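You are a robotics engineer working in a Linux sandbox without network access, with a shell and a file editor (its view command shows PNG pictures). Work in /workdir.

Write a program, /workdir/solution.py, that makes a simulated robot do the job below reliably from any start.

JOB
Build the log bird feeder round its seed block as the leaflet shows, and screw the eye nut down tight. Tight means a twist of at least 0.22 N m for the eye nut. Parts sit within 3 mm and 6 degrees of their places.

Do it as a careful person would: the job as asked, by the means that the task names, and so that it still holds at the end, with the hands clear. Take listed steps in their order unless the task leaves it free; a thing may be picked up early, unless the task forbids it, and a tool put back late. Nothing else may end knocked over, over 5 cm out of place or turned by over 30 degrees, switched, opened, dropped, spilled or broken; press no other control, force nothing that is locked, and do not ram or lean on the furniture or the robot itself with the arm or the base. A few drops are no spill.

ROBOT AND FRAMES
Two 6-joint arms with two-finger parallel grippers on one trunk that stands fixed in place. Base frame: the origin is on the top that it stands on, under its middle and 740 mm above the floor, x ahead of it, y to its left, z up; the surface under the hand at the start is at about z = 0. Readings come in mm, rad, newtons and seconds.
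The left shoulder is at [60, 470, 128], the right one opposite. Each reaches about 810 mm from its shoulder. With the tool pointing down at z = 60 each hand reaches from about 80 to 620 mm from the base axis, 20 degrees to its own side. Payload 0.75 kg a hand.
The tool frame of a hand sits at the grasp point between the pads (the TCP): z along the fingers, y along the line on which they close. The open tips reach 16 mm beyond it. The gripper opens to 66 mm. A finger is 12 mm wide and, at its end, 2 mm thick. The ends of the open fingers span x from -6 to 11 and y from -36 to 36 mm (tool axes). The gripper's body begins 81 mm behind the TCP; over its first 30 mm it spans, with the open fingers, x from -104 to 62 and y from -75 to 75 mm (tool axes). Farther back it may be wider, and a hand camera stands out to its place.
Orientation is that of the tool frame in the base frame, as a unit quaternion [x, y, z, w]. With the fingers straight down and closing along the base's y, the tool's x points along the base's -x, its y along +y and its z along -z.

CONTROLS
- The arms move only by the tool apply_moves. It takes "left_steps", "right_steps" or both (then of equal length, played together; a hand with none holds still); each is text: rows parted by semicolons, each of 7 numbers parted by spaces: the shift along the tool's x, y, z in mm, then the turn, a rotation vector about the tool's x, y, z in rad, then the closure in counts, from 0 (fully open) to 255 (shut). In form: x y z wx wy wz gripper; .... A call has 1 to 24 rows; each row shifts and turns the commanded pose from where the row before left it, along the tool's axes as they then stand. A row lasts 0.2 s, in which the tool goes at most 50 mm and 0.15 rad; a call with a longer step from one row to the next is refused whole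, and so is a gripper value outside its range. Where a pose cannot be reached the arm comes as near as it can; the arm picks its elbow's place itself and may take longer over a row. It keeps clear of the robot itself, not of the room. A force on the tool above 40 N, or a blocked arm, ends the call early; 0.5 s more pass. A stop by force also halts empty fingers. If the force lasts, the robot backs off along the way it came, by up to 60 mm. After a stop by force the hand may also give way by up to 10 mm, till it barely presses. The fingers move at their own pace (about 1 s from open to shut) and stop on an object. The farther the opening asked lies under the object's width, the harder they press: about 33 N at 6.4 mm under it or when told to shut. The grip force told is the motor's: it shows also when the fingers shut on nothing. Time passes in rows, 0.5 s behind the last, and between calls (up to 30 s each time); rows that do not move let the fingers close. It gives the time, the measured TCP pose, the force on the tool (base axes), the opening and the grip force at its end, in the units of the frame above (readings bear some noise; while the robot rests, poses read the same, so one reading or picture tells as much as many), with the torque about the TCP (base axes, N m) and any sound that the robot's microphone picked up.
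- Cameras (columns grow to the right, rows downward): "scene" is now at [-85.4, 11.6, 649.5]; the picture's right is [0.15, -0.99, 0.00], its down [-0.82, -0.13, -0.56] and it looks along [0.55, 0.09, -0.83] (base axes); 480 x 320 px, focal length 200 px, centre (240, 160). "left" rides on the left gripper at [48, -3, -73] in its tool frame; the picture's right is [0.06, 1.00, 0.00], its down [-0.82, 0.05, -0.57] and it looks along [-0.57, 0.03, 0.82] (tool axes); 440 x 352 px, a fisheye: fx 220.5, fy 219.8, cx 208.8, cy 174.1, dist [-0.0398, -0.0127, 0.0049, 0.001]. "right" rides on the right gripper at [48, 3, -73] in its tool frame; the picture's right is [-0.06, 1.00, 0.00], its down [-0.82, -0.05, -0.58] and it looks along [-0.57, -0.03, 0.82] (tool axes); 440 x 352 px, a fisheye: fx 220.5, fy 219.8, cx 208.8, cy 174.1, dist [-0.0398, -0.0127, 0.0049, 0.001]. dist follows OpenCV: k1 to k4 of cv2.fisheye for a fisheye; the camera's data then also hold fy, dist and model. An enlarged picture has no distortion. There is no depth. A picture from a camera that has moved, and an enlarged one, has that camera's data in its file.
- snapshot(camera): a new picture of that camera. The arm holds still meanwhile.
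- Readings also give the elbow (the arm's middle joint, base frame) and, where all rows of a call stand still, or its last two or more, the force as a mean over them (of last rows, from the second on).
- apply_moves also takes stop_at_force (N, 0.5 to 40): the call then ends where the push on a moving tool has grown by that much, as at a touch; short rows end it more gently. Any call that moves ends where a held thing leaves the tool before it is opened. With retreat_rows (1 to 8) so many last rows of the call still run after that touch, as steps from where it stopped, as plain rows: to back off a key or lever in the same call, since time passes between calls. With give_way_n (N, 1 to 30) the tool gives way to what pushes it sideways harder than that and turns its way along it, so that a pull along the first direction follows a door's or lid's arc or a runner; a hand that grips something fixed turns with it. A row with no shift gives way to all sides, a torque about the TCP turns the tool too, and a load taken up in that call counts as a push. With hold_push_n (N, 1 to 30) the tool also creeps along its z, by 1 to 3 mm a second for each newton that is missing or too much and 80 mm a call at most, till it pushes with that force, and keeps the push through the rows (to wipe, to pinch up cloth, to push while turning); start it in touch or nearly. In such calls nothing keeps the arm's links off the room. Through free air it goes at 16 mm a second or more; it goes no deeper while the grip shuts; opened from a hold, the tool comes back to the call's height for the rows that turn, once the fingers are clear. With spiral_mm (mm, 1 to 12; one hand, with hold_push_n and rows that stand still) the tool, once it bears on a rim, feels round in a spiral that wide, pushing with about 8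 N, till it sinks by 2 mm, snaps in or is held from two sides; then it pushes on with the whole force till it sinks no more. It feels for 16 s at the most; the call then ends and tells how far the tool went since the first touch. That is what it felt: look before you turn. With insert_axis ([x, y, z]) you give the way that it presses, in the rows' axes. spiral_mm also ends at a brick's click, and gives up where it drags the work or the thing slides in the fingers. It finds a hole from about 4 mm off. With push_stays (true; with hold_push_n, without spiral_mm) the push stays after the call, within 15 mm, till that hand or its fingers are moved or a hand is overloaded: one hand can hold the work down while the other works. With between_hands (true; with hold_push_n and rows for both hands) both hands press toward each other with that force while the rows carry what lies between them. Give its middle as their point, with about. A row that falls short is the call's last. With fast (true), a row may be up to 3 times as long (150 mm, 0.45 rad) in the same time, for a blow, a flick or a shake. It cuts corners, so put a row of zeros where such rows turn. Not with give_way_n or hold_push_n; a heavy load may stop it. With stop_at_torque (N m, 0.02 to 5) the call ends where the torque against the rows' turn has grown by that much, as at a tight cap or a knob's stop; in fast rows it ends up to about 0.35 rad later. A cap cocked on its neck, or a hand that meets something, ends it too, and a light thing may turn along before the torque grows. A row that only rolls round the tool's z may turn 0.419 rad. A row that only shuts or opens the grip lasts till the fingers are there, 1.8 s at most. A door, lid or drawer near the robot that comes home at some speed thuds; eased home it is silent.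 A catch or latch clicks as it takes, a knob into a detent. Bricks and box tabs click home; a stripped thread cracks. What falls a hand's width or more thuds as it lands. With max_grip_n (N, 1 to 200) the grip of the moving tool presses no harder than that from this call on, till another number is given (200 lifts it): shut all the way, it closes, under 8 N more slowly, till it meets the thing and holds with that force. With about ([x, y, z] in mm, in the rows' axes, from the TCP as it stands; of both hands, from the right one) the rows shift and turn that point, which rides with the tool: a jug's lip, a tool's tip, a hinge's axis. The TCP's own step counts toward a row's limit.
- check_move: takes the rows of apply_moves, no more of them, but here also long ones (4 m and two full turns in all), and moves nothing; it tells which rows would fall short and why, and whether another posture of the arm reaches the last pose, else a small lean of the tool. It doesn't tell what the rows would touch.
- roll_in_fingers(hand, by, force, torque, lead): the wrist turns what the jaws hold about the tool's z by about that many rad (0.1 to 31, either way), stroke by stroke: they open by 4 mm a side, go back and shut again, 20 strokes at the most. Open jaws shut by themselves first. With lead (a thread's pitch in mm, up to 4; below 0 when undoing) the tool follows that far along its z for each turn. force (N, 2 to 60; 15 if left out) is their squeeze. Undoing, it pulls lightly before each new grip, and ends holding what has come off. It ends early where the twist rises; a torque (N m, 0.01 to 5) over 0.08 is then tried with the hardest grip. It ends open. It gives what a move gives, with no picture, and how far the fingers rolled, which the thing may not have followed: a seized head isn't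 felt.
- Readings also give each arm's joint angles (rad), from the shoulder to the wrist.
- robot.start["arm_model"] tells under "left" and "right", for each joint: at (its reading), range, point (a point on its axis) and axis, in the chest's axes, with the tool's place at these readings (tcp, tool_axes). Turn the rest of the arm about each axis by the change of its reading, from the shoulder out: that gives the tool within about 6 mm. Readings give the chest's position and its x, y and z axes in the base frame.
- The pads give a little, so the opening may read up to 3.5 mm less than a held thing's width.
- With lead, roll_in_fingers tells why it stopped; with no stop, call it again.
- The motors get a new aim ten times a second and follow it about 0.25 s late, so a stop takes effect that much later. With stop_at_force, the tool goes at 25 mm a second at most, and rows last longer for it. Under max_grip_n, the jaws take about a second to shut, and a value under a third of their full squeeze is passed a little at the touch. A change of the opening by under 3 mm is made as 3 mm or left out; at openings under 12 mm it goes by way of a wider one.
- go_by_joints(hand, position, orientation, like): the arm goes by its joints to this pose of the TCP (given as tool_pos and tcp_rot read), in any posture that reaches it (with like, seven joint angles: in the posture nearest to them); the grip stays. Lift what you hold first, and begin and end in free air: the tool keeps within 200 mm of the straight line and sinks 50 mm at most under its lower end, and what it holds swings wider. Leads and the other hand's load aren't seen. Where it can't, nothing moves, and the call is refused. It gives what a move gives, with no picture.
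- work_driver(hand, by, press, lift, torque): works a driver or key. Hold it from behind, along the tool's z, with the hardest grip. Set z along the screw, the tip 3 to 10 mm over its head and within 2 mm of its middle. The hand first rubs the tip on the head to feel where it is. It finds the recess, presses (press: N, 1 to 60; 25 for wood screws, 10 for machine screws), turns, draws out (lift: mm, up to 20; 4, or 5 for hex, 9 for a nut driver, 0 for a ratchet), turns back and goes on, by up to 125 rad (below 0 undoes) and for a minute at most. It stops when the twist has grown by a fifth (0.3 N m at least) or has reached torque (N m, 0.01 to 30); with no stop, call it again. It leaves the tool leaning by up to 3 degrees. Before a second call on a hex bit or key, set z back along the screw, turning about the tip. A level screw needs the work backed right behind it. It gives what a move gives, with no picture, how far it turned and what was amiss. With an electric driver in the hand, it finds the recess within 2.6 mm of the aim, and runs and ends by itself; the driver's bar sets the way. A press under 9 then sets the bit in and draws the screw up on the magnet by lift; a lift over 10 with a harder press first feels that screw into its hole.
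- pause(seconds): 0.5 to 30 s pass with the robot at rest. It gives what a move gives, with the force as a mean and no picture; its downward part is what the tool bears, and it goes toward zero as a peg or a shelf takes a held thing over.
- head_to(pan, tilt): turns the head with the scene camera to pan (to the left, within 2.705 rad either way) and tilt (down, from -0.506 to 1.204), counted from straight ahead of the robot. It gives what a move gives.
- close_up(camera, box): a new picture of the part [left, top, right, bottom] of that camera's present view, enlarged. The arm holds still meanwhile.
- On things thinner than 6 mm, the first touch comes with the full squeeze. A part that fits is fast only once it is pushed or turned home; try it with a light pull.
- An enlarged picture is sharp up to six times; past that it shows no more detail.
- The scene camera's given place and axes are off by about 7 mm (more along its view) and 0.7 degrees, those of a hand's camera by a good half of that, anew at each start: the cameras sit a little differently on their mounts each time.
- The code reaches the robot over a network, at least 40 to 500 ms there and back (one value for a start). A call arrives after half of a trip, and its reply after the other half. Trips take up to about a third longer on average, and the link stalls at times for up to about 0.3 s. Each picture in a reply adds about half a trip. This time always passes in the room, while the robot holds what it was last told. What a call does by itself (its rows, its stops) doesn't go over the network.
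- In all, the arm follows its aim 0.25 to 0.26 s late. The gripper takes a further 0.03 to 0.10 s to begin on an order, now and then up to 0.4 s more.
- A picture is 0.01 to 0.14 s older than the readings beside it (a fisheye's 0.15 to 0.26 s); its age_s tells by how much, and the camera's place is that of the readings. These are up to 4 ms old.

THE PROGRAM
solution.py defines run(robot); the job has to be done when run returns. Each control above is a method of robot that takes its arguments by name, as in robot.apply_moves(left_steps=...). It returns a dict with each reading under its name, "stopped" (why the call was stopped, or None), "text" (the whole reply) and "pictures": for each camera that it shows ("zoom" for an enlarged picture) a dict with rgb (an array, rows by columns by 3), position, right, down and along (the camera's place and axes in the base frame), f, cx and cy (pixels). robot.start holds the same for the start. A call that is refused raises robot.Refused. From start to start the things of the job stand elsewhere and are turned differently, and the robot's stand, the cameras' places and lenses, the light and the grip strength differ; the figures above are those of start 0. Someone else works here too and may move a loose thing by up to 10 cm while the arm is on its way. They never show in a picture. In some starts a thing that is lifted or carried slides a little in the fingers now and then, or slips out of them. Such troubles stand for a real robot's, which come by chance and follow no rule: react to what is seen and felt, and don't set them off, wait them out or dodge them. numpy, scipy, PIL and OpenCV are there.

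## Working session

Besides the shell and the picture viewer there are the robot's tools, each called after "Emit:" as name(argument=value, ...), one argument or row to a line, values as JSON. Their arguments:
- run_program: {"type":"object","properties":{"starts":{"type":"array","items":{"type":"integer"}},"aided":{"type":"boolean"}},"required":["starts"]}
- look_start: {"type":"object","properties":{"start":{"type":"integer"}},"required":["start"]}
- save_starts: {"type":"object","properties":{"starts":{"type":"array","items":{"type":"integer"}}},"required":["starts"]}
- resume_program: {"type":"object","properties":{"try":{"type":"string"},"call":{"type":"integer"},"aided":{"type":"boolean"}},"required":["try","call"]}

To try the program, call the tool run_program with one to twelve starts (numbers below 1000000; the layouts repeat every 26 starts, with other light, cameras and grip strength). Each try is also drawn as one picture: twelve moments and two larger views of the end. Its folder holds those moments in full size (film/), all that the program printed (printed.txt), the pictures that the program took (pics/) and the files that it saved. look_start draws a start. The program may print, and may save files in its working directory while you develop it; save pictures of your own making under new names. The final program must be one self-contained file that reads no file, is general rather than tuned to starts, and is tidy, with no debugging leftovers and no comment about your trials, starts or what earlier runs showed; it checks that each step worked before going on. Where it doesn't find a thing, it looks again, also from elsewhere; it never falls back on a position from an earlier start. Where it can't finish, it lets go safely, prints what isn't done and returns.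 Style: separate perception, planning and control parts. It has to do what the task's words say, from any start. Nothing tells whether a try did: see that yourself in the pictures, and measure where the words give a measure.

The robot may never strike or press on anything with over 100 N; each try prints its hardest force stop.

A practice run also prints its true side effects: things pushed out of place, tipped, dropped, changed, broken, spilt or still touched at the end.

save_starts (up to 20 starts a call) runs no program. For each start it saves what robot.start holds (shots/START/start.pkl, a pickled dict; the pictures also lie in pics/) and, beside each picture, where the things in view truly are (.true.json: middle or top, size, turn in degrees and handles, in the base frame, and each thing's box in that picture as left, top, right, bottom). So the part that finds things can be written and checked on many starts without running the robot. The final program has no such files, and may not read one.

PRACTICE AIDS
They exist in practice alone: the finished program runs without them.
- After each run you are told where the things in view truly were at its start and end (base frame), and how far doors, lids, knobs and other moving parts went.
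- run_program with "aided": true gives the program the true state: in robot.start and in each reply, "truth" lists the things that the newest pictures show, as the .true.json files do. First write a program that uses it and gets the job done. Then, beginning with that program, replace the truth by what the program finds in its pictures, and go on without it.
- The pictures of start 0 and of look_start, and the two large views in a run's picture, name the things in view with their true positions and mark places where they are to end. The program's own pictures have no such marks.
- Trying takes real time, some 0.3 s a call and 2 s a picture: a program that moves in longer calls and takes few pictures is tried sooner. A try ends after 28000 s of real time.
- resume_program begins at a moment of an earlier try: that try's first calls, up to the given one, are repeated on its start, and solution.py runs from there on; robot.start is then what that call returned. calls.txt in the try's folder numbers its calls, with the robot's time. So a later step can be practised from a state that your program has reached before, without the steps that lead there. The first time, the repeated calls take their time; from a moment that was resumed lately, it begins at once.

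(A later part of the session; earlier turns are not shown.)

```bash
cd /workdir; cat src/c_vision.py src/d_search.py
```

```text
# ======================================================================================
# Perception: pictures, and fitting shapes to them
# ======================================================================================

# Each material's colour as log(red / green), log(blue / green), log(green): mean and spread.
COLOURS = {
    WOOD: ((0.26, -0.42, 5.10), (0.10, 0.13, 0.35)), BOARD: ((0.30, -0.32, 4.75), (0.08, 0.08, 0.35)),
    RED: ((0.75, -0.17, 4.20), (0.16, 0.09, 0.50)), COPPER: ((0.54, -0.40, 4.35), (0.12, 0.12, 0.45)),
    SEED: ((0.17, -0.45, 4.85), (0.08, 0.16, 0.45)), ROOFING: ((-0.32, -0.25, 4.70), (0.07, 0.06, 0.45)),
    STEEL: ((0.00, -0.03, 4.85), (0.08, 0.08, 0.50)), TRAY: ((-0.10, 0.04, 4.95), (0.06, 0.06, 0.50)),
    MAT: ((-0.19, -0.14, 4.85), (0.05, 0.05, 0.40)), PAPER: ((0.02, -0.03, 5.30), (0.06, 0.06, 0.25)),
    BLACK: ((0.05, -0.06, 3.80), (0.08, 0.08, 0.45))}
LOOK_ALIKES = {(WOOD, BOARD): 0.6, (WOOD, SEED): 0.7, (BOARD, COPPER): 0.3, (RED, COPPER): 0.3, (ROOFING, MAT): 0.3,
               (STEEL, PAPER): 0.8, (STEEL, TRAY): 0.3, (STEEL, BLACK): 0.5, (BOARD, SEED): 0.3}


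def colour_tables():
    """For each of 64 ** 3 colours: the chance of each material, and how well each would explain it."""
    red, green, blue = np.log(np.mgrid[:64, :64, :64].reshape(3, -1) * 4 + 8.0).astype(np.float32)
    feature = np.column_stack([red - green, blue - green, green])
    chance = np.full((len(feature), ANY + 1), 0.3, np.float32)
    for material, (mean, spread) in COLOURS.items():
        chance[:, material] = (1 + np.sum(((feature - mean) / spread) ** 2, axis=1) / 6) ** -4.5 / np.prod(spread)
    chance /= chance.sum(axis=1, keepdims=True)
    alike = np.eye(ANY + 1, dtype=np.float32)
    for (a, b), value in LOOK_ALIKES.items():
        alike[a, b] = alike[b, a] = value
    alike[MAT, ROOFING] = 0.85
    alike[[STEEL, BLACK], COPPER] = 0.3
    alike[ANY, :] = 0.3
    alike[:, ANY] = 0.7
    return chance, chance @ alike


CHANCE, LIKENESS = colour_tables()


def information(shift_sigma, turn_sigma, frame=np.eye(4)):
    """The weight of a belief about a pose that is good to so many mm and degrees along a frame's axes."""
    sigma = np.concatenate([np.broadcast_to(shift_sigma, 3), np.broadcast_to(turn_sigma, 3) * DEG])
    axes = np.kron(np.eye(2), frame[:3, :3])
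    return axes / sigma ** 2 @ axes.T


class Body:
    """A rigid thing whose pose is kept relative to a parent body, or to the robot's base."""

    def __init__(self, local, shape=None, parent=None):
        self.local, self.shape, self.parent = local, shape, parent
        self.stamp = None

    @property
    def pose(self):
        return self.local if self.parent is None else self.parent.pose @ self.local

    @pose.setter
    def pose(self, value):
        self.local = value if self.parent is None else inverse(self.parent.pose) @ value

    @property
    def position(self):
        return self.pose[:3, 3]

    def attach(self, parent):
        where = self.pose
        self.parent = parent
        self.pose = where

    def rides_on(self, other):
        return self is other or (self.parent is not None and self.parent.rides_on(other))


class Part(Body):
    """A thing on the table. It is sure while it has been seen well enough to act on."""

    def __init__(self, kind, where):
        super().__init__(where, kind.shape)
        self.kind, self.sure = kind, kind in FIXTURES

    @property
    def middle(self):
        return carry(self.pose, self.kind.centre)


def given_pose(picture):
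    axes = axes_from(picture['along'], picture['right'])
    return pose(picture['position'], axes)


class Camera(Body):
    """A camera, with the gains that take out its colour cast."""

    def __init__(self, local, parent=None):
        super().__init__(local, parent=parent)
        self.gains = np.ones(3)

    def balance(self, picture):
        """Set the gains so that the green mat in this picture gets its usual colour."""
        view = View(picture, self)
        pixels = view.project(np.mgrid[250:700:15, -650:650:15, 0:1].reshape(3, -1).T)
        colours = view.sample(view.smooth, pixels[view.shows(pixels)][None])[0] + 6
        greenish = colours[colours[:, 1] > colours[:, ::2].max(axis=1)]
        if len(greenish) > 50:
            red, blue, green = COLOURS[MAT][0]
            self.gains = np.exp([red + green, green, blue + green]) / np.median(greenish, axis=0)


class View(Body):
    """A picture with its lens. As a body it has x to the right, y down and z ahead."""

    def __init__(self, picture, camera):
        super().__init__(np.eye(4), parent=camera)
        self.rgb = picture['rgb'].astype(np.float32)
        self.size = np.array(self.rgb.shape[1::-1])
        self.focal = np.array([picture['f'], picture.get('fy', picture['f'])])
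        self.centre = np.array([picture['cx'], picture['cy']]) - 0.5
        self.distortion = picture.get('dist')
        self.smooth = cv2.GaussianBlur(self.rgb, (0, 0), 0.7)
        self.colour = (np.clip((self.smooth + 6) * camera.gains - 6, 0, 255).astype(np.int32) // 4) @ (4096, 64, 1)

    def _radius(self, angle):
        return angle * np.polyval([*self.distortion[::-1], 1], angle ** 2)

    def project(self, points):
        """Pixels of points given in the base frame."""
        local = carry(inverse(self.pose), points)
        if self.distortion is None:
            return self.centre + self.focal * local[..., :2] / np.maximum(local[..., 2:], 1e-3)
        off = np.maximum(np.linalg.norm(local[..., :2], axis=-1, keepdims=True), 1e-9)
        angle = np.minimum(np.arctan2(off, local[..., 2:]), 1.5)
        return self.centre + self.focal * local[..., :2] / off * self._radius(angle)

    def rays(self, pixels):
        """Unit directions, in the base frame, in which these pixels look."""
        flat = (np.asarray(pixels, float) - self.centre) / self.focal
        depth = np.ones_like(flat[..., :1])
        if self.distortion is not None:
            radius = np.maximum(np.linalg.norm(flat, axis=-1, keepdims=True), 1e-9)
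            table = np.linspace(0, 1.5, 300)
            angle = np.interp(radius, self._radius(table), table)
            flat, depth = flat / radius * np.sin(angle), np.cos(angle)
        return unit(np.concatenate([flat, depth], axis=-1) @ self.pose[:3, :3].T)

    def on_level(self, pixels, height):
        """Where the rays of these pixels meet a level plane."""
        rays = self.rays(pixels)
        return self.position + rays * (height - self.position[2]) / np.minimum(rays[..., 2:], -1e-3)

    def shows(self, pixels, border=3):
        inside = np.all((pixels >= border) & (pixels <= self.size - 1 - border), axis=-1)
        if self.distortion is not None:
            inside &= np.linalg.norm((pixels - self.centre) / self.focal, axis=-1) < 0.97
        return inside

    def sample(self, image, pixels):
        """Values of an image of this view's size at a 2-D array of pixels."""
        return cv2.remap(image, pixels.astype(np.float32), None, cv2.INTER_LINEAR, borderMode=cv2.BORDER_REPLICATE)

    def likeness(self, pixels, materials):
        """How much the pixels look like these materials, from 0 to 1."""
        at = np.clip(pixels + 0.5, 0, self.size - 1).astype(int)
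        return LIKENESS[self.colour[at[..., 1], at[..., 0]], materials]


def first_hit(bodies, eye, rays):
    """The multiple of each ray at which it first meets one of the bodies, and the material."""
    nearest, material = np.full(len(rays), np.inf), np.full(len(rays), ANY)
    for body in bodies:
        into = inverse(body.pose)
        reach, stuff = body.shape.entry(carry(into, eye), rays @ into[:3, :3].T)
        closer = reach < nearest
        nearest[closer], material[closer] = reach[closer], stuff[closer]
    return nearest, material


class Trace:
    """The edges of some bodies that a view should show, and what it shows across them."""

    STEP = 0.5
    SIDE = 2.0

    def __init__(self, view, bodies, blockers, thin=1):
        self.view, self.bodies = view, bodies
        eye = view.position
        owner, local, points, tangents, lengths, rims, materials, outward = ([] for _ in range(8))
        for k, body in enumerate(bodies):
            where, shape = body.pose, body.shape
            index, rim = shape.outline(carry(inverse(where), eye))
            owner.append(np.full(len(index), k))
            local.append(shape.points[index])
            points.append(carry(where, shape.points[index]))
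            tangents.append(shape.tangents[index] @ where[:3, :3].T)
            outward.append((shape.normals[0][index] + shape.normals[1][index]) @ where[:3, :3].T)
            lengths.append(shape.lengths[index])
            materials.append(shape.materials[index])
            rims.append(rim)
        owner, local, points, tangents, lengths, rims, materials, outward = (
            np.concatenate(a) for a in (owner, local, points, tangents, lengths, rims, materials, outward))
        pixels = view.project(points)
        along = (view.project(points + 0.1 * tangents) - pixels) * 10
        across = unit(along[:, ::-1] * (1, -1))
        across *= np.where(np.sum(across * (view.project(points + 0.1 * outward) - pixels), axis=1) < 0, -1, 1)[:, None]
        span = np.linalg.norm(along, axis=1) * lengths
        keep = np.flatnonzero(view.shows(pixels) & (span > 0.2))[::thin]
        rays = points[keep] + 0.15 * outward[keep] - eye
        keep = keep[first_hit(blockers, eye, rays)[0] > 1 - 0.8 / np.linalg.norm(rays, axis=1)]
        self.owner, self.local, self.rim, self.materials = owner[keep], local[keep], rims[keep], materials[keep]
        self.pixels, self.across, self.span = pixels[keep], across[keep], np.minimum(span[keep], 8.0) * thin
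        sides = view.rays(self.pixels + self.SIDE * np.array([-1, 1])[:, None, None] * self.across).reshape(-1, 3)
        self.inside, self.outside = first_hit(blockers, eye, sides)[1].reshape(2, -1)
        self.inside = np.where(self.rim, self.materials, self.inside)

    def colour_fit(self, pixels, side):
        """How well the colours on both sides suit edges at these pixels (... x samples x 2)."""
        inner = self.view.likeness(pixels - side * self.across, self.inside)
        beyond = pixels + side * self.across
        outer = self.view.likeness(beyond, self.outside)
        other = 1 - self.view.likeness(beyond, self.inside)
        return inner * np.where(self.inside == self.outside, outer, np.maximum(outer, 0.8 * other) * (0.6 + 0.4 * other))

    def score(self, moves, side=2.0):
        """How well the colours suit the outline after each of these motions of the bodies."""
        use = (self.inside != self.outside) * self.span
        moved = np.einsum('mij,nj->mni', moves[:, :3, :3], self.points()) + moves[:, None, :3, 3]
        pixels = self.view.project(moved)
        return np.where(self.view.shows(pixels), self.colour_fit(pixels, side), 0.3) @ use / max(use.sum(), 1)

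    def scan(self, reach):
        """Read the picture across each sample, so many pixels to both sides."""
        self.offsets = np.arange(-reach - 1, reach + 1.01, self.STEP)
        line = self.pixels + self.offsets[:, None, None] * self.across
        self.suits = 0.1 + 0.9 * np.minimum(self.colour_fit(line, self.SIDE).T / 0.4, 1)
        self.strength = self._edge_strength(line.transpose(1, 0, 2))
        return self

    def _edge_strength(self, line):
        """How sharply the colour changes at each offset across each edge sample."""
        along = (self.across[:, ::-1] * (1, -1) * np.maximum(self.span, 2.5)[:, None])[:, None]
        colour = np.mean([self.view.sample(self.view.smooth, line + t * along) for t in (-0.4, -0.13, 0.13, 0.4)], axis=0)
        change = np.gradient(colour, self.STEP, axis=1)
        grey = change.mean(axis=2, keepdims=True)
        level = np.sqrt(colour.mean(axis=(1, 2)) + 10)[:, None]
        return np.sqrt(grey[..., 0] ** 2 + 2 * np.sum((change - grey) ** 2, axis=2)) / level

    def points(self):
        points = np.empty_like(self.local)
        for k, body in enumerate(self.bodies):
            points[self.owner == k] = carry(body.pose, self.local[self.owner == k])
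        return points

    def match(self, points, slack):
        """For each sample, how far off the best nearby edge of the picture is, and its weight."""
        now = np.sum((self.view.project(points) - self.pixels) * self.across, axis=1)
        left, mid, right = self.strength[:, :-2], self.strength[:, 1:-1], self.strength[:, 2:]
        peak = (mid > left) & (mid >= right)
        place = self.offsets[1:-1] + self.STEP * np.where(peak, (right - left) / (2 * (2 * mid - left - right) + 1e-9), 0)
        error = place - now[:, None]
        merit = (peak * self.suits[:, 1:-1] * mid ** 2 / (mid ** 2 + 0.3 ** 2) * np.minimum(mid, 3) ** 0.3
                 * np.exp(-0.5 * (error / slack) ** 2))
        best = np.arange(len(points)), merit.argmax(axis=1)
        return error[best], np.minimum(merit[best], 1)

    def gradients(self, points):
        """How far each sample moves across its edge, in pixels per mm along the base axes."""
        pixels = self.view.project(points)
        return np.column_stack([np.sum((self.view.project(points + 0.01 * axis) - pixels) * self.across, axis=1)
                                for axis in np.eye(3)]) * 100


class Fit:
    """Moves the free bodies (things, hands, cameras) until the shapes lie on the pictures' edges.

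    sights: rows of a view, the bodies to trace in it and those that may hide them;
    free maps each free body to the information of the belief that it is where it now is.
    """

    EDGE_NOISE = 2.0

    def __init__(self, sights, free):
        self.sights, self.free = sights, free
        self.belief = {body: body.local for body in free}
        self.traces, self.covariance = [], None

    def run(self, slacks):
        for slack in slacks:
            traces = [Trace(view, bodies, list(dict.fromkeys([*bodies, *blockers]))) for view, bodies, blockers in self.sights]
            self.traces = [trace.scan(2.5 * slack) for trace in traces if len(trace.local)]
            for tighter in (1.0, 1.0, 0.8, 0.6):
                self._step(slack * tighter)
        return self

    def _step(self, slack):
        size = 6 * len(self.free)
        normal, gradient = np.zeros((size, size)), np.zeros(size)
        for k, (body, weight) in enumerate(self.free.items()):
            part = slice(6 * k, 6 * k + 6)
            believed = self.belief[body] if body.parent is None else body.parent.pose @ self.belief[body]
            normal[part, part] += weight
            gradient[part] += weight @ offset(believed, body.pose)
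        for trace in self.traces:
            points = trace.points()
            error, merit = trace.match(points, slack)
            slope = trace.gradients(points)
            jacobian = np.zeros((len(points), size))
            for k, body in enumerate(self.free):
                sign = np.array([b.rides_on(body) for b in trace.bodies], float)[trace.owner] - trace.view.rides_on(body)
                jacobian[:, 6 * k:6 * k + 6] = sign[:, None] * np.hstack([slope, np.cross(points - body.position, slope)])
            weight = merit * trace.span / 4 / (self.EDGE_NOISE * max(1, slack / 2)) ** 2
            normal += jacobian.T @ (jacobian * weight[:, None])
            gradient += jacobian.T @ (weight * error)
        self.covariance = np.linalg.inv(normal)
        steps = (self.covariance @ gradient).reshape(-1, 6)
        for body, step in zip(self.free, steps):
            body.pose = nudge(body.pose, step)

    def support(self, *bodies, creases=False):
        """The share of these bodies' outline that lies on edges, and its visible length in pixels."""
        good = total = 0.0
        for trace in self.traces:
            mine = np.array([body in bodies for body in trace.bodies])[trace.owner] & (trace.rim | creases)
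            merit = trace.match(trace.points(), 1.2)[1]
            good += np.sum((merit * trace.span)[mine])
            total += np.sum(trace.span[mine])
        return good / max(total, 1), total

    def covariance_of(self, body):
        k = 6 * list(self.free).index(body)
        return self.covariance[k:k + 6, k:k + 6]

    def undo(self, bodies):
        for body in bodies:
            body.local = self.belief[body]


def swing_into_place(views, mover, pivot, bodies, blockers, degrees):
    """Turn the mover, which carries the cameras, about a pivot until the colours suit the bodies best."""
    look = views[0].pose[:3, :3]
    for step, side in ((degrees / 5, 3.0), (degrees / 15, 2.0)):
        turns = np.array(list(itertools.product(range(-5, 6), range(-5, 6), (-3, 0, 3)))) * step * DEG @ look.T
        moves = np.array([shift(*pivot) @ pose(axes=rotation(t)) @ shift(*-pivot) for t in turns])
        traces = [Trace(view, bodies, blockers, thin=3) for view in views]
        score = sum(trace.score(moves, side) * trace.span.sum() for trace in traces)
        mover.pose = inverse(moves[np.argmax(score)]) @ mover.pose


def best_slide(view, bodies, blockers, frame, reach, degrees):
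    """Where the colours suit some bodies best, as the first one slides and turns in a frame's x-y plane.

    Returns that pose of the first body, and by how much it suits better than the present one.
    """
    mover, start = bodies[0], bodies[0].pose
    steps = np.linspace(-reach, reach, 2 * min(int(reach / 3), 16) + 1)
    moves = np.array([shift(*frame[:3, :2] @ step) for step in itertools.product(steps, steps)])
    angles = np.linspace(-degrees, degrees, 2 * int(degrees / 6) + 1)
    turned = [frame @ turn(Z, angle) @ inverse(frame) @ start for angle in angles]
    scores = []
    for where in turned:
        mover.pose = where
        scores.append(Trace(view, bodies, blockers, thin=3).score(moves, 4.0))
    mover.pose = start
    k, m = np.unravel_index(np.argmax(scores), np.shape(scores))
    return moves[m] @ turned[k], scores[k][m] - scores[len(angles) // 2][len(moves) // 2]


def best_fit(sights, part, starts, belief):
    """Fit a part from each of these poses, and leave it where most of its edges are found; a tie goes to the first."""
    options = []
    for start in starts:
        part.pose = start
        fit = Fit([(view, [part], blockers) for view, _, blockers in sights], {part: belief}).run((4.0, 2.0, 1.2))
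        share, length = fit.support(part, creases=True)
        options.append(((share - 0.25 + 0.02 * (not options)) * length, part.pose, fit.support(part)))
    _, part.pose, support = max(options, key=lambda option: option[0])
    return support


# ======================================================================================
# Perception: finding the parts
# ======================================================================================

def find_table(view):
    """The table, as the outline of the patches of mat at its level."""
    points = np.moveaxis(np.mgrid[0:800:4, -800:800:4, 0:1][..., 0], 0, -1)
    pixels = view.project(points)
    mat = (view.shows(pixels) & (view.likeness(pixels, MAT) > 0.3)).astype(np.uint8)
    patch = points[cv2.morphologyEx(mat, cv2.MORPH_OPEN, np.ones((6, 6))) > 0][:, :2]
    corners = cv2.approxPolyDP(cv2.convexHull(patch.astype(np.float32)), 6, True)[:, 0]
    return Body(np.eye(4), Backdrop([Solid(extrude(corners, 2, -2, 0), MAT)], step=40.0))


def rest_belief(kind, height=None, slip=6.0, swing=8.0):
    """The information about a part that lies somewhere near here, on a level top."""
    wobble = kind.wobble
    return information((slip, slip, height or min(0.05 + wobble / 2, 2.0)), (wobble, wobble, swing))


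def lower(part, eye, grounds):
    """Slide a part along the line of sight till it rests on the grounds, or on the table."""
    for _ in range(2):
        dots = carry(part.pose, part.kind.dots)
        above = part.position + 1e5 * Z
        gaps = np.minimum((first_hit(grounds, above, dots - above)[0] - 1) * 1e5, dots[:, 2])
        gap = part.position[2] if part.kind in FIXTURES else np.percentile(gaps[gaps > gaps.mean() - 60], 3)
        ray = part.position - eye
        part.pose = shift(*(ray * -gap / ray[2])) @ part.pose


class Search:
    """Finds parts in a view, where they explain its colours better than the known bodies do."""

    PITCH = 2
    SAMPLES = 160

    def __init__(self, view, known, seed):
        self.view, self.known = view, []
        self.random = np.random.default_rng(seed)
        self.size = view.size // self.PITCH
        self.pixels = np.mgrid[:self.size[1], :self.size[0]][::-1].reshape(2, -1).T * self.PITCH
        self.rays = view.rays(self.pixels)
        self.likeness = LIKENESS[view.colour[self.pixels[:, 1], self.pixels[:, 0]]]
        self.reach, self.material = np.full(len(self.rays), np.inf), np.full(len(self.rays), ANY)
        self.glint, self.speckle = self._contrast(31, 3, 0.2), self._contrast(5, 11, 0.04)
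        for body in known:
            self.add(body)

    def _contrast(self, wide, blur, full):
        """How much each pixel's brightness stands out from that of a window so wide, from 0 to 1."""
        grey = self.view.rgb.mean(axis=2).astype(np.uint8)
        contrast = cv2.blur(np.abs(np.log((grey + 8.0) / (cv2.medianBlur(grey, wide) + 8.0))), (blur, blur))
        return np.minimum(contrast[self.pixels[:, 1], self.pixels[:, 0]] / full, 1)

    def add(self, body):
        self.known.append(body)
        reach, material = first_hit([body], self.view.position, self.rays)
        closer = reach < self.reach
        self.reach[closer], self.material[closer] = reach[closer], material[closer]
        self.gains = None

    def _gains(self):
        """For each pixel and material, how much better it would explain the pixel. Steel glints; seed is speckled."""
        expected = np.where(self.material == ANY, 0.6, self.likeness[np.arange(len(self.rays)), self.material])
        gains = self.likeness - expected[:, None]
        gains[:, SEED] = self.likeness[:, SEED] * self.speckle ** 2 - expected
        grey = self.likeness[:, [STEEL, TRAY, MAT, BLACK]].max(axis=1)
        bare = np.isin(self.material, (TRAY, MAT, BOARD, ANY)).astype(np.uint8).reshape(self.size[::-1])
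        glint = self.glint * cv2.erode(bare, np.ones((7, 7))).ravel()
        gains[:, STEEL] = grey * glint - expected * (1 - 0.7 * glint)
        return gains

    def gain(self, kind, poses):
        """For each pose, how much better such a part there would explain the colours (-1 to 1)."""
        shape, few = kind.looks, slice(self.SAMPLES)
        points = carry(poses, shape.skin[few])
        toward = self.view.position - points
        distance = np.linalg.norm(toward, axis=-1)
        weight = np.maximum(np.sum(toward * (shape.skin_normals[few] @ np.swapaxes(poses[:, :3, :3], 1, 2)), axis=-1), 0)
        pixels = self.view.project(points)
        cell = np.clip(pixels / self.PITCH + 0.5, 0, self.size - 1).astype(int) @ (1, self.size[0])
        seen = self.view.shows(pixels) & (distance < self.reach[cell] + (0 if kind in FIXTURES else 25))
        return np.sum(self.gains[cell, shape.skin_materials[few]] * weight * seen, axis=1) / weight.sum(axis=1)

    def guesses(self, kind, rest, tries=5000, keep=60):
        """The best few poses of a part that lies in this way: random guesses, bred toward more gain."""
        shape, random = kind.looks, self.random
        merit = np.maximum(self.gains[:, np.unique(shape.skin_materials)].max(axis=1) - 0.2, 0) ** 2
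        merit = merit * (self.material != ANY) + 1e-9
        picks = random.choice(len(merit), tries, p=merit / merit.sum())
        pixels, poses = self.pixels[picks], np.tile(rest, (tries, 1, 1))
        if kind not in FIXTURES:
            behind = self.view.position[2] + self.rays[picks, 2] * np.minimum(self.reach[picks], 1e4)
            poses[:, 2, 3] += np.where(np.arange(tries) % 3, 10, np.clip(behind, 0, 200))
        poses[:, :3] = about(2, random.uniform(0, 2 * np.pi, tries)) @ poses[:, :3]
        spots = np.einsum('nij,nj->ni', poses[:, :3, :3], random.choice(shape.skin, tries)) + poses[:, :3, 3]
        poses[:, :3, 3] += self.view.on_level(pixels, spots[:, 2:]) - spots
        size = kind.size
        for spread in (1.0, 0.6, 0.35, 0.2, 0.1):
            poses = self._best(kind, poses, keep, size * spread / 8)[0]
            young = np.repeat(poses, 16, axis=0)
            young[:, :3, :3] = about(2, random.normal(size=len(young)) * 25 * DEG * spread) @ young[:, :3, :3]
            young[:, :2, 3] += random.normal(size=(len(young), 2)) * size / 8 * spread
            poses = np.vstack([poses, young])
            keep = keep * 3 // 4
        return self._best(kind, poses, 6, size / 6)

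    def _best(self, kind, poses, count, spacing):
        """The poses with the most gain, of which no two put the part in nearly the same place."""
        gain = self.gain(kind, poses)
        marks = carry(poses[:, None] @ kind.alike, kind.shape.high[None])[:, :, 0]
        chosen, left = [], np.argsort(-gain)
        while len(left) and len(chosen) < count:
            chosen.append(left[0])
            left = left[np.maximum(np.linalg.norm(marks[left] - marks[left[0], 0], axis=2).min(axis=1),
                                   np.linalg.norm(poses[left, :3, 3] - poses[left[0], :3, 3], axis=1)) > spacing]
        return poses[chosen], gain[chosen]

    def find(self, kind):
        """The likeliest further part of this kind, and the share of its outline that the view bears out."""
        if self.gains is None:
            self.gains = self._gains()
        guesses = [guess for rest in kind.rests for guess in zip(*self.guesses(kind, rest))]
        guesses.sort(key=lambda guess: -guess[1])
        best, merit, support = None, 0.0, 0.0
        for where, gain in guesses:
            if gain < max(0.1, 0.6 * guesses[0][1]) or support > 0.85:
                break
            body = Body(where, kind.looks)
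            fit = Fit([(self.view, [body], self.known)], {body: rest_belief(kind, 12.0, 10.0)})
            fit.run((12.0, 6.0, 3.0, 1.5)[kind not in FIXTURES:])
            share, gain = fit.support(body)[0], self.gain(kind, body.pose[None])[0]
            if gain > 0.1 and share * gain ** 0.5 > merit:
                best, merit, support = Part(kind, body.pose), share * gain ** 0.5, share
        return best, support


class World:
    """What is known of the things on the table. It is stale when something is not where it was."""

    def __init__(self):
        self.table, self.parts, self.stale = None, [], False
        self.last_seen, self.searches = {}, 0

    def of(self, *kinds):
        return [part for part in self.parts if part.kind in kinds]

    def loose(self, *kinds):
        """The parts that still lie about."""
        return [part for part in self.of(*kinds or KINDS) if part.parent is None and part.kind not in FIXTURES]

    def lacks(self, kind):
        return len(self.of(kind)) < kind.count

    @property
    def floor(self):
        return next(iter(self.of(FLOOR)), None)

    def feeder(self):
        """The floor, and the parts that sit on it."""
        return [self.floor] + [part for part in self.parts if part.parent is self.floor]

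    def on_seat(self, kind, seat):
        return [part for part in self.of(kind) if part.parent is self.floor and apart(part.local, seat)[0] < 14]

    def open_steps(self):
        """The steps that have empty seats: each a kind of part and those seats."""
        steps = [(kind, [seat for seat in seats if not self.on_seat(kind, seat)]) for kind, seats in STEPS]
        return [step for step in steps if step[1]]

    def doubt_top(self):
        """Cast doubt on the parts of the last step that has been begun."""
        layers = [[part for seat in seats for part in self.on_seat(kind, seat)] for kind, seats in STEPS]
        for part in next((layer for layer in layers[::-1] if layer), ()):
            part.sure = False

    def forget(self, part):
        self.last_seen[part.kind] = part.middle
        self.parts.remove(part)

    def discover(self, view, kinds, blockers, bars):
        """Add and return the lacking parts of these kinds that the view shows; the bars are ever lower shares of outline."""
        count = len(self.parts)
        for bar in bars:
            lacking = [kind for kind in kinds if self.lacks(kind)]
            self.searches += 1
            search = lacking and Search(view, [self.table, *self.parts, *blockers], self.searches)
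            for kind in lacking:
                while self.lacks(kind):
                    part, support = search.find(kind)
                    if support < bar:
                        break
                    search.add(part)
                    self.parts.append(part)
        return self.parts[count:]
```

```bash
cd /workdir; cat src/f_kinematics.py src/g_planning.py
```

```text
# ======================================================================================
# Planning: the arm
# ======================================================================================

def about(axis, angles):
    """Rotation matrices about base axis 0, 1 or 2, for an array of angles."""
    a, b = (axis + 1) % 3, (axis + 2) % 3
    out = np.zeros((*np.shape(angles), 3, 3))
    out[..., axis, axis] = 1
    out[..., a, a] = out[..., b, b] = np.cos(angles)
    out[..., b, a] = np.sin(angles)
    out[..., a, b] = -np.sin(angles)
    return out


class Linkage:
    """One arm's links. Its joints: waist, shoulder, elbow, forearm roll, wrist pitch, wrist roll."""

    REAL = [0, 1, 3, 4, 5, 6]
    UPPER = np.array([60.0, 0.0, 300.0])
    FOREARM = 300.0
    HAND = 199.7

    def __init__(self, model, chest):
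        self.shoulder, self.lean, self.zero = np.add(model['point'][1], chest), np.eye(3), np.zeros(6)
        self.mirror = np.sign(model['axis'][0][2])
        self.signs = np.array([self.mirror, 1, 1, self.mirror, 1, self.mirror])
        self.low, self.high = np.array(model['range'])[self.REAL].T

    def frames(self, joints):
        """Elbow, wrist, tool pose and joint axes, for an array of postures."""
        q = (joints + self.zero) * self.signs
        waist = self.lean @ about(2, q[..., 0])
        upper = waist @ about(1, q[..., 1])
        fore = upper @ about(1, q[..., 2]) @ about(2, q[..., 3])
        hand = fore @ about(1, q[..., 4]) @ about(2, q[..., 5])
        elbow = self.shoulder + upper @ self.UPPER
        wrist = elbow + fore[..., 2] * self.FOREARM
        tool = np.zeros((*q.shape[:-1], 4, 4))
        tool[..., :3, :3], tool[..., :3, 3], tool[..., 3, 3] = hand, wrist + hand[..., 2] * self.HAND, 1
        axes = np.stack([waist[..., 2], waist[..., 1], waist[..., 1], fore[..., 2], fore[..., 1], hand[..., 2]], axis=-2)
        return elbow, wrist, tool, axes * self.signs[:, None]

    def tool(self, joints):
        return self.frames(joints)[2]

    def jacobian(self, joints):
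        """The tool's twist for a unit turn of each joint, as columns."""
        elbow, wrist, tool, axes = self.frames(joints)
        pivots = np.array([self.shoulder, self.shoulder, elbow, wrist, wrist, wrist])
        return np.vstack([np.cross(axes, tool[:3, 3] - pivots).T, axes.T])

    def postures(self, tools):
        """Joint angles for an array of tool poses, and how far the wrist is from the shoulder."""
        wrist = (tools[..., :3, 3] - tools[..., :3, 2] * self.HAND - self.shoulder) @ self.lean
        stretch = np.linalg.norm(wrist, axis=-1)
        upper, crank = np.linalg.norm(self.UPPER), np.arctan2(self.UPPER[0], self.UPPER[2])
        bend = np.arccos(np.clip((stretch ** 2 - upper ** 2 - self.FOREARM ** 2) / (2 * upper * self.FOREARM), -1, 1))
        waist = np.arctan2(wrist[..., 1], wrist[..., 0])
        shoulder = (np.arctan2(np.hypot(wrist[..., 0], wrist[..., 1]), wrist[..., 2]) - crank
                    - np.arctan2(self.FOREARM * np.sin(bend), upper + self.FOREARM * np.cos(bend)))
        elbow = bend + crank
        rest = np.swapaxes(self.lean @ about(2, waist) @ about(1, shoulder + elbow), -1, -2) @ tools[..., :3, :3]
        joints = [waist, shoulder, elbow, np.arctan2(rest[..., 1, 2], rest[..., 0, 2]),
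                  np.arccos(np.clip(rest[..., 2, 2], -1, 1)), np.arctan2(rest[..., 2, 1], -rest[..., 2, 0])]
        return np.stack(joints, axis=-1) * self.signs - self.zero, stretch


# ======================================================================================
# Planning: free space, grasps and paths
# ======================================================================================

class Space:
    """The distance to the nearest obstacle, on a grid over the table."""

    CELL, FAR = 4.0, 56.0
    LOW, SIZE = np.array([40.0, -820.0, -8.0]), np.array([196, 411, 113])

    def __init__(self, bodies):
        heights = self.LOW[2] + self.CELL * np.arange(self.SIZE[2])
        self.grid = np.empty(self.SIZE, np.float32)
        self.grid[:] = np.minimum(heights, self.FAR)
        for body in bodies:
            if body.stamp is None or max(apart(body.pose, body.stamp[0])) > 0.3:
                body.stamp = body.pose, [self._patch(solid, body.pose) for solid in body.shape.solids]
            for cells, distances in body.stamp[1]:
                np.minimum(self.grid[cells], distances, out=self.grid[cells])

    def _patch(self, solid, where):
        corners = (carry(where, solid.corners) - self.LOW) / self.CELL
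        first = np.clip(corners.min(axis=0) - self.FAR / self.CELL, 0, self.SIZE).astype(int)
        last = np.clip(corners.max(axis=0) + self.FAR / self.CELL + 2, 0, self.SIZE).astype(int)
        cells = tuple(slice(a, b) for a, b in zip(first, last))
        x, y, z = (np.float32(low + self.CELL * index) for low, index in zip(self.LOW, np.ogrid[cells]))
        distances = np.full(last - first, -np.inf, np.float32)
        for a, b, c, d in np.float32(solid.planes @ inverse(where)):
            np.maximum(distances, (a * x + b * y) + (c * z + d), out=distances)
        return cells, distances

    def distance(self, points):
        index = ((points - self.LOW) / self.CELL).reshape(-1, 3)
        index[:, 2] = np.maximum(index[:, 2], 0)
        return map_coordinates(self.grid, index.T, order=1, cval=self.FAR).reshape(points.shape[:-1])


class Outline:
    """The gripper as dots, each with the margin that it has to keep."""

    def __init__(self):
        pieces = [(TIPS[side], 5.0, side) for side in TIPS] + [(ROOTS[side], 12.0, side) for side in ROOTS]
        rows = [(*dot, side, 0.3 * (spacing - 5))
                for shape, spacing, side in [*pieces, (PALM, 18.0, 0)] for dot in shape.dots(spacing)]
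        rows = np.array(rows)
        self.closed, self.side = rows[:, :3], rows[:, 3]
        self.margins = rows[:, 4] + 0.04 * np.maximum(-self.closed[:, 2], 0)

    def dots(self, openings):
        return self.closed + np.multiply.outer(np.multiply.outer(openings, self.side / 2), Y)


GRIPPER = Outline()
CAMERA_AXIS = unit((-0.57, 0.0, 0.82))


def gripper_bodies(hand, opening):
    """The fingertips, the fingers' roots and the palm of a hand."""
    fingers = [Body(shift(y=side * opening / 2), shapes[side], hand) for shapes in (TIPS, ROOTS) for side in (-1, 1)]
    return [*fingers, Body(np.eye(4), PALM, hand)]


def limb_bodies(link, posture):
    joints = (link.shoulder, *link.frames(posture)[:2])
    return [Body(pose(a, axes_from(b - a, np.cross(b - a, Z) + 1e-3)), LIMB) for a, b in zip(joints, joints[1:])]


def clearance(link, postures, openings, space, load=None):
    """How far the arm, and the dots of what it holds, keep from obstacles in each posture."""
    elbow, wrist, tools, _ = link.frames(postures)
    forearm = wrist[:, None] + np.linspace(0, 1, 9)[:, None] * (elbow - wrist)[:, None]
    gaps = [space.distance(carry(tools, GRIPPER.dots(openings))) - GRIPPER.margins,
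            2 * (space.distance(forearm) - 45)]
    if load is not None:
        gaps.append(space.distance(carry(tools, load)))
    return np.hstack(gaps).min(axis=1)


def limits(link):
    """The range of each joint that moves keep to; the wrist stays bent, clear of its dead point."""
    low, high = link.low + 0.06, link.high - 0.06
    low[4], high[4] = 0.2, 1.85
    return low, high


def strain(link, tools):
    """The postures for these tool poses, and a cost for nearness to their limits (inf: beyond)."""
    postures, stretch = link.postures(tools)
    low, high = limits(link)
    room = np.minimum(postures - low, high - postures).min(axis=-1)
    cost = np.maximum(stretch - 565, 0) ** 2 / 500 + np.maximum(0.25 - room, 0) ** 2 * 40
    return postures, np.where((stretch < 600) & (room > 0), cost, np.inf)


def crowding(gap):
    """A cost for passing so near to something."""
    return np.where(gap > 1, np.maximum(7 - np.minimum(gap, 7), 0) ** 2 / 8, np.inf)


def blindness(tools):
    """A cost for a hand camera that looks past the table."""
    return np.maximum(np.arccos(np.clip(-tools[..., 2, :3] @ CAMERA_AXIS, -1, 1)) / DEG - 50, 0) ** 2 / 900


def stance_costs(link, stations, openings, space):
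    """The cost of having the tool at all of several stations (stations x choices x 4 x 4)."""
    postures, cost = strain(link, stations)
    cost = cost.max(axis=0)
    cost[np.abs(np.diff(postures, axis=0)).max(axis=(0, 2), initial=0) > 1.2] = np.inf
    openings = np.broadcast_to(openings, cost.shape)
    gap = np.full(len(cost), np.inf)
    for at_station in postures:
        live = np.flatnonzero(np.isfinite(cost) & (gap > 1))
        for chunk in np.array_split(live, len(live) // 500 + 1):
            gap[chunk] = np.minimum(gap[chunk], clearance(link, at_station[chunk], openings[chunk], space))
    return cost + crowding(gap)


class Path:
    """Finds postures between which straight moves of the joints keep a safe distance from things."""

    WEIGHTS = np.array([3, 3, 2, 0.7, 1, 0.3])
    SAFE = 14.0

    def __init__(self, link, start, goal, opening, space, load=None):
        self.link, self.ends, self.setting = link, np.array([start, goal]), (opening, space, load)
        self.end_gaps, self.end_places = clearance(link, self.ends, *self.setting), link.tool(self.ends)[:, :3, 3]
        low, high = limits(link)
        self.low, self.high = np.minimum(low, self.ends.min(axis=0)), np.maximum(high, self.ends.max(axis=0))

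    def advance(self, a, b):
        """The last safe posture on the way from a to b. Near its ends the path may be as close as they are."""
        postures = np.linspace(a, b, int(np.abs((b - a) * self.WEIGHTS).max() / 0.05) + 2)
        away = np.linalg.norm(self.link.tool(postures)[:, None, :3, 3] - self.end_places, axis=2)
        safe = clearance(self.link, postures, *self.setting) >= np.minimum((self.end_gaps - 1 + 0.15 * away).min(axis=1), self.SAFE)
        safe &= np.all((postures >= self.low - 1e-6) & (postures <= self.high + 1e-6), axis=1)
        safe &= self.link.postures(self.link.tool(postures))[1] < 603
        return b if safe.all() else postures[max(np.argmin(safe) - 2, 0)]

    def free(self, *corners):
        return all(self.advance(a, b) is b for a, b in zip(corners, corners[1:]))

    def find(self):
        start, goal = self.ends
        raised = [[self.link.postures(shift(z=height) @ self.link.tool(end))[0] for height in (0, 30, 70, 130)]
                  for end in self.ends]
        ways = [[start, a, b, goal] for a, b in itertools.product(*raised)]
        for way in sorted(ways, key=lambda way: np.linalg.norm(np.diff(way, axis=0) * self.WEIGHTS, axis=1).sum()):
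            if self.free(*way):
                return way
        way = self._explore()
        return way and self._shorten(way)

    def _explore(self):
        """Grow a tree of ways from each end toward random postures, till the two meet."""
        random = np.random.default_rng(0)
        trees = [[[end]] for end in self.ends]
        span = np.array([0.25, 0.5, 0.5, 0.7, 0.6, 0.7])

        def grow(tree, target):
            way = min(tree, key=lambda way: np.linalg.norm((way[-1] - target) * self.WEIGHTS))
            tree.append([*way, self.advance(way[-1], target)])
            return tree[-1]

        for k in range(500):
            middle = self.ends[0] + random.uniform(-0.1, 1.1) * (self.ends[1] - self.ends[0])
            one = grow(trees[k % 2], np.clip(middle + span * random.normal(size=6) * 0.6, self.low, self.high))
            other = grow(trees[1 - k % 2], one[-1])
            if other[-1] is one[-1]:
                return (one + other[::-1])[::1 - 2 * (k % 2)]
        return None

    def _shorten(self, way):
        for backward in (False, True):
            way = [a + share * (b - a) for a, b in zip(way, way[1:]) for share in (0, 0.33, 0.67)] + [way[-1]]
            way, kept = way[::-1], [0]
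            while kept[-1] < len(way) - 1:
                farther = (k for k in range(len(way) - 1, kept[-1] + 1, -1) if self.free(way[kept[-1]], way[k]))
                kept.append(next(farther, kept[-1] + 1))
            way = [way[k] for k in kept]
        return way


# ======================================================================================
# Planning: how each part gets to its seat
# ======================================================================================

BACK_OFF = 40.0
Grip = collections.namedtuple('Grip', 'cost arm part tool width')


def cheapest(grips):
    return min((grip for grip in grips if np.isfinite(grip.cost)), key=lambda grip: grip.cost, default=None)


def entry_height(kind, seat):
    """How high over its seat a part with a hole is when that meets the tip of the rod."""
    return DIM['rod_top'] - seat[2, 3] - kind.mouth


def best_turns(link, places, motions, tools, openings, space):
    """For each grasp, the least cost of moving a part so in one of these places, and that place."""
    at = (places[:, None] @ tools).reshape(-1, 4, 4)
    stations = [motion @ at for motion in motions]
    stations = np.array([*stations, stations[-1] @ shift(z=-BACK_OFF)])
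    cost = stance_costs(link, stations, np.tile(np.minimum(openings, FULL_OPENING), len(places)), space) + blindness(at)
    cost = cost.reshape(len(places), -1)
    return cost.min(axis=0), places[cost.argmin(axis=0)]


def among_best(costs, count):
    """Indices of so many of the finite costs: the least ones, with some variety."""
    order = np.argsort(costs + np.random.default_rng(0).uniform(0, 3, len(costs)))[:count]
    return order[np.isfinite(costs[order])]


class Planner:
    """Chooses the part, the arms and the grips for one seat. A grip's tool pose is in the part's frame.

    With each retry the grasps' costs are shaken more, so that other ways get their turn.
    """

    HAND_OVER = 4.0

    def __init__(self, arms, obstacles, kind, seat, retry=0):
        self.arms, self.obstacles, self.space, self.kind, self.seat = arms, obstacles, Space(obstacles), kind, seat
        self.random = np.random.default_rng(retry)
        self.costs = kind.costs + self.random.uniform(0, min(retry, 4), len(kind.costs))
        self.seatings = {arm: self.seating(arm, kind.tools, kind.widths) for arm in arms}
        self.hardness = min((cost + kind.costs).min() for cost, _ in self.seatings.values())

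    def seating(self, arm, tools, widths):
        """For each grasp, the cost of seating the part with it, and the part's pose there."""
        kind, seat = self.kind, self.seat
        rise = 25.0 if kind.mouth is None else entry_height(kind, seat) + 15
        motions = [shift(z=height) for height in np.linspace(rise, kind.drop, int(rise / 45) + 2)]
        if kind is NUT:
            motions += [seat @ turn(Z, -angle) @ inverse(seat) for angle in (25, 50, 75)]
        return best_turns(arm.link, seat @ kind.seated, motions, tools, np.add(widths, 7), self.space)

    def held_seating(self, arm):
        """The cost of seating what an arm holds, and the part's pose there."""
        costs, places = self.seating(arm, inverse(arm.held.local)[None], [arm.width])
        return costs[0], places[0]

    def _takings(self, arm, part, grasps):
        kind = self.kind
        cost, places = best_turns(arm.link, part.pose @ kind.alike, [shift(z=25), np.eye(4)],
                                  kind.tools[grasps], kind.widths[grasps] + 12, self.space)
        return cost + self.costs[grasps], inverse(part.pose) @ places

    def taking(self, parts):
        """The grip on one of these parts that leads to the seat most easily, or None."""
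        kind, options = self.kind, []
        for arm in self.arms:
            later = self.seatings[arm][0]
            grasps = among_best(later + self.costs, 250)
            for part in parts if len(grasps) else ():
                cost, turns = self._takings(arm, part, grasps)
                k = np.argmin(cost + later[grasps])
                options.append(Grip(cost[k] + later[grasps[k]], arm, part, turns[k] @ kind.tools[grasps[k]], kind.widths[grasps[k]]))
        for arm in self.arms:
            if min((grip.cost for grip in options), default=np.inf) > self.HAND_OVER + self.hardness + 1.5:
                options += self._taking_to_hand_over(arm, parts)
        return cheapest(options)

    def lifting(self, parts):
        """The easiest grip on one of these parts, wherever it may lead; or None."""
        kind, options = self.kind, []
        grasps = among_best(self.costs, 600)
        for arm, part in itertools.product(self.arms, parts):
            cost, turns = self._takings(arm, part, grasps)
            k = np.argmin(cost)
            options.append(Grip(cost[k], arm, part, turns[k] @ kind.tools[grasps[k]], kind.widths[grasps[k]]))
        return cheapest(options)

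    def _taking_to_hand_over(self, giver, parts):
        kind = self.kind
        grasps = among_best(self.costs, 300)
        part, cost, turns = min(((part, *self._takings(giver, part, grasps)) for part in parts), key=lambda row: row[1].min())
        few = among_best(cost, 100)
        meeting = self.meeting(giver, kind.tools[grasps[few]], kind.widths[grasps[few]], cost[few]) if len(few) else None
        if meeting is None:
            return []
        k = few[meeting[0]]
        return [Grip(meeting[2].cost, giver, part, turns[k] @ kind.tools[grasps[k]], kind.widths[grasps[k]])]

    def meeting(self, giver, tools, widths, costs):
        """How one of the giver's grips is best handed on: its index, the part's pose and the taker's grip."""
        kind, taker = self.kind, self.arms[giver is self.arms[0]]
        later = np.tile(self.seatings[taker][0] + self.costs, len(kind.alike))
        few = among_best(later, 320)
        if not len(few):
            return None
        others, other_widths = (kind.alike[:, None] @ kind.tools).reshape(-1, 4, 4)[few], kind.widths[few % len(kind.tools)]
        places = self._meeting_places()
        mine, theirs = self._holding_costs(giver, places, tools), self._holding_costs(taker, places, others)
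        total = np.array([(column[:, None] + theirs).min(axis=0) for column in mine.T])
        total += costs[:, None] + later[few] + self._hand_gaps(tools, widths.max() + 8, others, other_widths + 10)
        for i, j in zip(*np.unravel_index(np.argsort(total, axis=None)[:600:12], total.shape)):
            for place in places[np.argsort(mine[:, i] + theirs[:, j])[:8]] if np.isfinite(total[i, j]) else ():
                if self._can_meet(giver, place @ tools[i], widths[i] + 8, taker, place @ others[j], other_widths[j] + 10):
                    return i, place, Grip(total[i, j] + self.HAND_OVER, taker, None, others[j], other_widths[j])
        return None

    def _meeting_places(self):
        """Random poses for the part in free air between the arms."""
        places = np.tile(np.eye(4), (6000, 1, 1))
        places[:, :3, :3] = Rotation.from_quat(self.random.normal(size=(len(places), 4))).as_matrix()
        places[:, :3, 3] = self.random.uniform((330, -170, 130), (500, 170, 380), (len(places), 3))
        return places[self.space.distance(carry(places, self.kind.dots[::3])).min(axis=1) > 45][:2000]

    def _holding_costs(self, arm, places, tools):
        """The cost of each grasp (columns) in each place (rows); low places are better than high ones."""
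        at = places[:, None] @ tools
        palm = self.space.distance(carry(at, [(0, 0, -150)]))[..., 0]
        return strain(arm.link, at)[1] + np.where(palm > 50, places[:, None, 2, 3] / 500, np.inf) + blindness(at) / 5

    @staticmethod
    def _hand_gaps(tools, opening, others, other_openings):
        """For each pair of grasps, a cost for the nearness of the two grippers."""
        bench = shift(440, 0, 330)
        space = Space(gripper_bodies(Body(bench), opening))
        dots = carry(others, GRIPPER.dots(other_openings)[:, ::3])
        return np.array([crowding((space.distance(carry(bench @ inverse(tool), dots)) - GRIPPER.margins[::3]).min(axis=1) / 1.5 - 2)
                         for tool in tools])

    def _can_meet(self, *hands):
        """Whether each of two hands can come to its pose, and leave it, while the other is at its own."""
        for (arm, tool, opening), (other, *there) in itertools.permutations((hands[:3], hands[3:])):
            space = Space(self.obstacles + other.bodies_at(*there))
            stations = np.array([[tool @ shift(z=-back)] for back in (0, 20, BACK_OFF)])
            if stance_costs(arm.link, stations, opening, space)[0] > 8:
                return False
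        return True


def tool_at(position, lean=0.0, toward=0.0):
    """A tool pose that points down, leaning by so many degrees toward a heading."""
    return shift(*position) @ turn(Z, toward) @ turn(Y, 180 - lean)


def near(kind):
    """The distance from which a hand's camera sees such a part well."""
    return 110.0 + 0.4 * kind.size


def plan_view(arms, place, distance, space, blockers, random):
    """An arm, and a pose of its hand from which the camera sees a place past the fingers; or None."""
    turns = np.array([tool_at((0, 0, 0), lean, toward) @ turn(Z, flip)
                      for lean in range(0, 76, 15) for toward in range(0, 360, 20) for flip in (0, 180)])
    options = []
    for arm, farther in itertools.product(arms, (1.0, 1.3, 1.7)):
        camera, tools = arm.camera.local, turns.copy()
        gaze = unit(camera[:3, 2] - 0.3 * camera[:3, 1]) * distance * farther
        tools[:, :3, 3] = place - turns[:, :3, :3] @ (camera[:3, 3] + gaze)
        back = turns[:, :3, :3] @ -gaze
        postures, cost = strain(arm.link, tools)
        cost += ((np.arccos(unit(back)[:, 2]) / DEG - 30) / 20) ** 2 + 6 * (farther - 1) + random.uniform(0, 1, len(cost))
        cost += 8 * (first_hit(blockers, place, back)[0] < 1)
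        cost += crowding(clearance(arm.link, postures, FULL_OPENING, space) / 3 - 4)
        options.append((cost.min(), arm, tools[np.argmin(cost)]))
    cost, arm, tool = min(options, key=lambda option: option[0])
    return (arm, tool) if np.isfinite(cost) else None


def search_places(world, kind):
    """Places from which to search the whole table, those first that are near where such a part was."""
    start = world.last_seen.get(kind, (world.of(PARTS_TRAY) or [world.floor])[0].position)
    places = [np.array([x, y, 20.0]) for x in (400, 600) for y in range(-500, 501, 200)]
    return [np.array([*start[:2], 20.0])] + sorted(places, key=lambda place: np.linalg.norm(place - start))


def resting_places(arm, table, obstacles, random):
    """Poses in which an arm can lay what it holds on a level top with room round it, the easiest first."""
    kind, space, count = arm.held.kind, Space(obstacles), 4000
    places = random.choice(kind.rests, count) @ random.choice(kind.alike, count)
    places[:, :3] = about(2, random.uniform(0, 2 * np.pi, count)) @ places[:, :3]
    places[:, :2, 3] += random.uniform((340, -560), (660, 560), (count, 2))
    feet = carry(places, block(kind.shape.low - 8, kind.shape.high + 8)) * (1, 1, 0)
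    reach = first_hit([table, *obstacles], 1e5 * Z, feet.reshape(-1, 3) - 1e5 * Z)[0].reshape(count, -1)
    ground = np.where(np.isfinite(reach), np.maximum(1 - reach, 0) * 1e5, 1e3)
    places[:, 2, 3] += ground[:, 0]
    places = places[(np.ptp(ground, axis=1) < 1) & (ground[:, 0] < 15)]
    places = places[space.distance(carry(places, kind.dots[::2]) + 16 * Z).min(axis=1) > 14]
    tools = shift(z=kind.drop) @ places @ inverse(arm.held.local)
    stations = np.array([shift(z=25) @ tools, tools, tools @ shift(z=-BACK_OFF)])
    cost = stance_costs(arm.link, stations, min(arm.width + 10, FULL_OPENING), space)
    cost += np.linalg.norm(places[:, :3, 3] - arm.held.position, axis=1) / 150
    return places[among_best(cost, 8)]


def rail_spots(world):
    """Poses on the rails of the tray and of the rack, with x along the rail."""
    d = DIM
    on_tray = [shift(d['tray_rail_x'] + side * d['notch_at'], d['tray_rail_y'] + along, d['rail_top']) @ turn(Z, 90)
               for side in (-1, 1) for along in (-20, 0, 20)]
    on_rack = [shift(along, row + side * d['notch_at'], d['rail_top'])
               for row in (-76, 76) for side in (-1, 1) for along in (-70, 0, 70)]
    spots = [part.pose @ spot @ half for part in world.of(PARTS_TRAY, RACK)
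             for spot in (on_rack if part.kind is RACK else on_tray) for half in spins(2)]
    return np.array(spots)


def plan_perch(arms, collar, spots, space):
    """The pinch that takes the collar to one of these spots, and the spot; or None."""
    tools, options = collar_pinches(), []
    openings, motions = np.full(len(tools), 38.0), [shift(z=20), np.eye(4)]
    for arm in arms:
        cost, places = best_turns(arm.link, collar.pose @ COLLAR.alike, motions, tools, openings, space)
        for spot in spots:
            total = cost + best_turns(arm.link, spot[None], motions, tools, openings, space)[0] + apart(spot, collar.pose)[0] / 100
            k = np.argmin(total)
            options.append((Grip(total[k], arm, collar, inverse(collar.pose) @ places[k] @ tools[k], 27.0), spot @ tools[k]))
    return min((option for option in options if np.isfinite(option[0].cost)), key=lambda option: option[0].cost, default=None)


def plan_stroke(arms, nut, space):
    """A grip on the faces of the nut's ring, and the degrees by which to turn it clockwise; or None.

    The fingers may close a little ahead of the ring. The stroke ends where it is easy for a hand to go on.
    """
    tools = np.array([half @ grasp((0, 0, DIM['ring_z']), pitch, flip, 12)
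                      for half in spins(2) for pitch in range(45, 76, 5) for flip in (0, 180)])
    angles = np.arange(0, 181, 6)
    at = (np.array([nut.pose @ turn(Z, -angle) for angle in angles])[:, None] @ tools).reshape(-1, 4, 4)
    costs = np.array([stance_costs(arm.link, np.array([at, at @ shift(z=-BACK_OFF)]), 22.0, space) + blindness(at) / 4
                      for arm in arms]).reshape(len(arms), len(angles), -1)
    options = []
    for first, last in itertools.product(range(4), range(6, len(angles) - 6)):
        cost, onward = costs[:, first:last + 1].max(axis=1), costs[:, last - 1:last + 6].max(axis=1).min()
        which, k = np.unravel_index(np.argmin(cost), cost.shape)
        total = cost[which, k] + min(onward, 6) + first ** 2 - angles[last] / 30
        options.append((Grip(total, arms[which], nut, turn(Z, -angles[first]) @ tools[k], 7.0), angles[last] - angles[first]))
    return min((option for option in options if np.isfinite(option[0].cost)), key=lambda option: option[0].cost, default=None)
```

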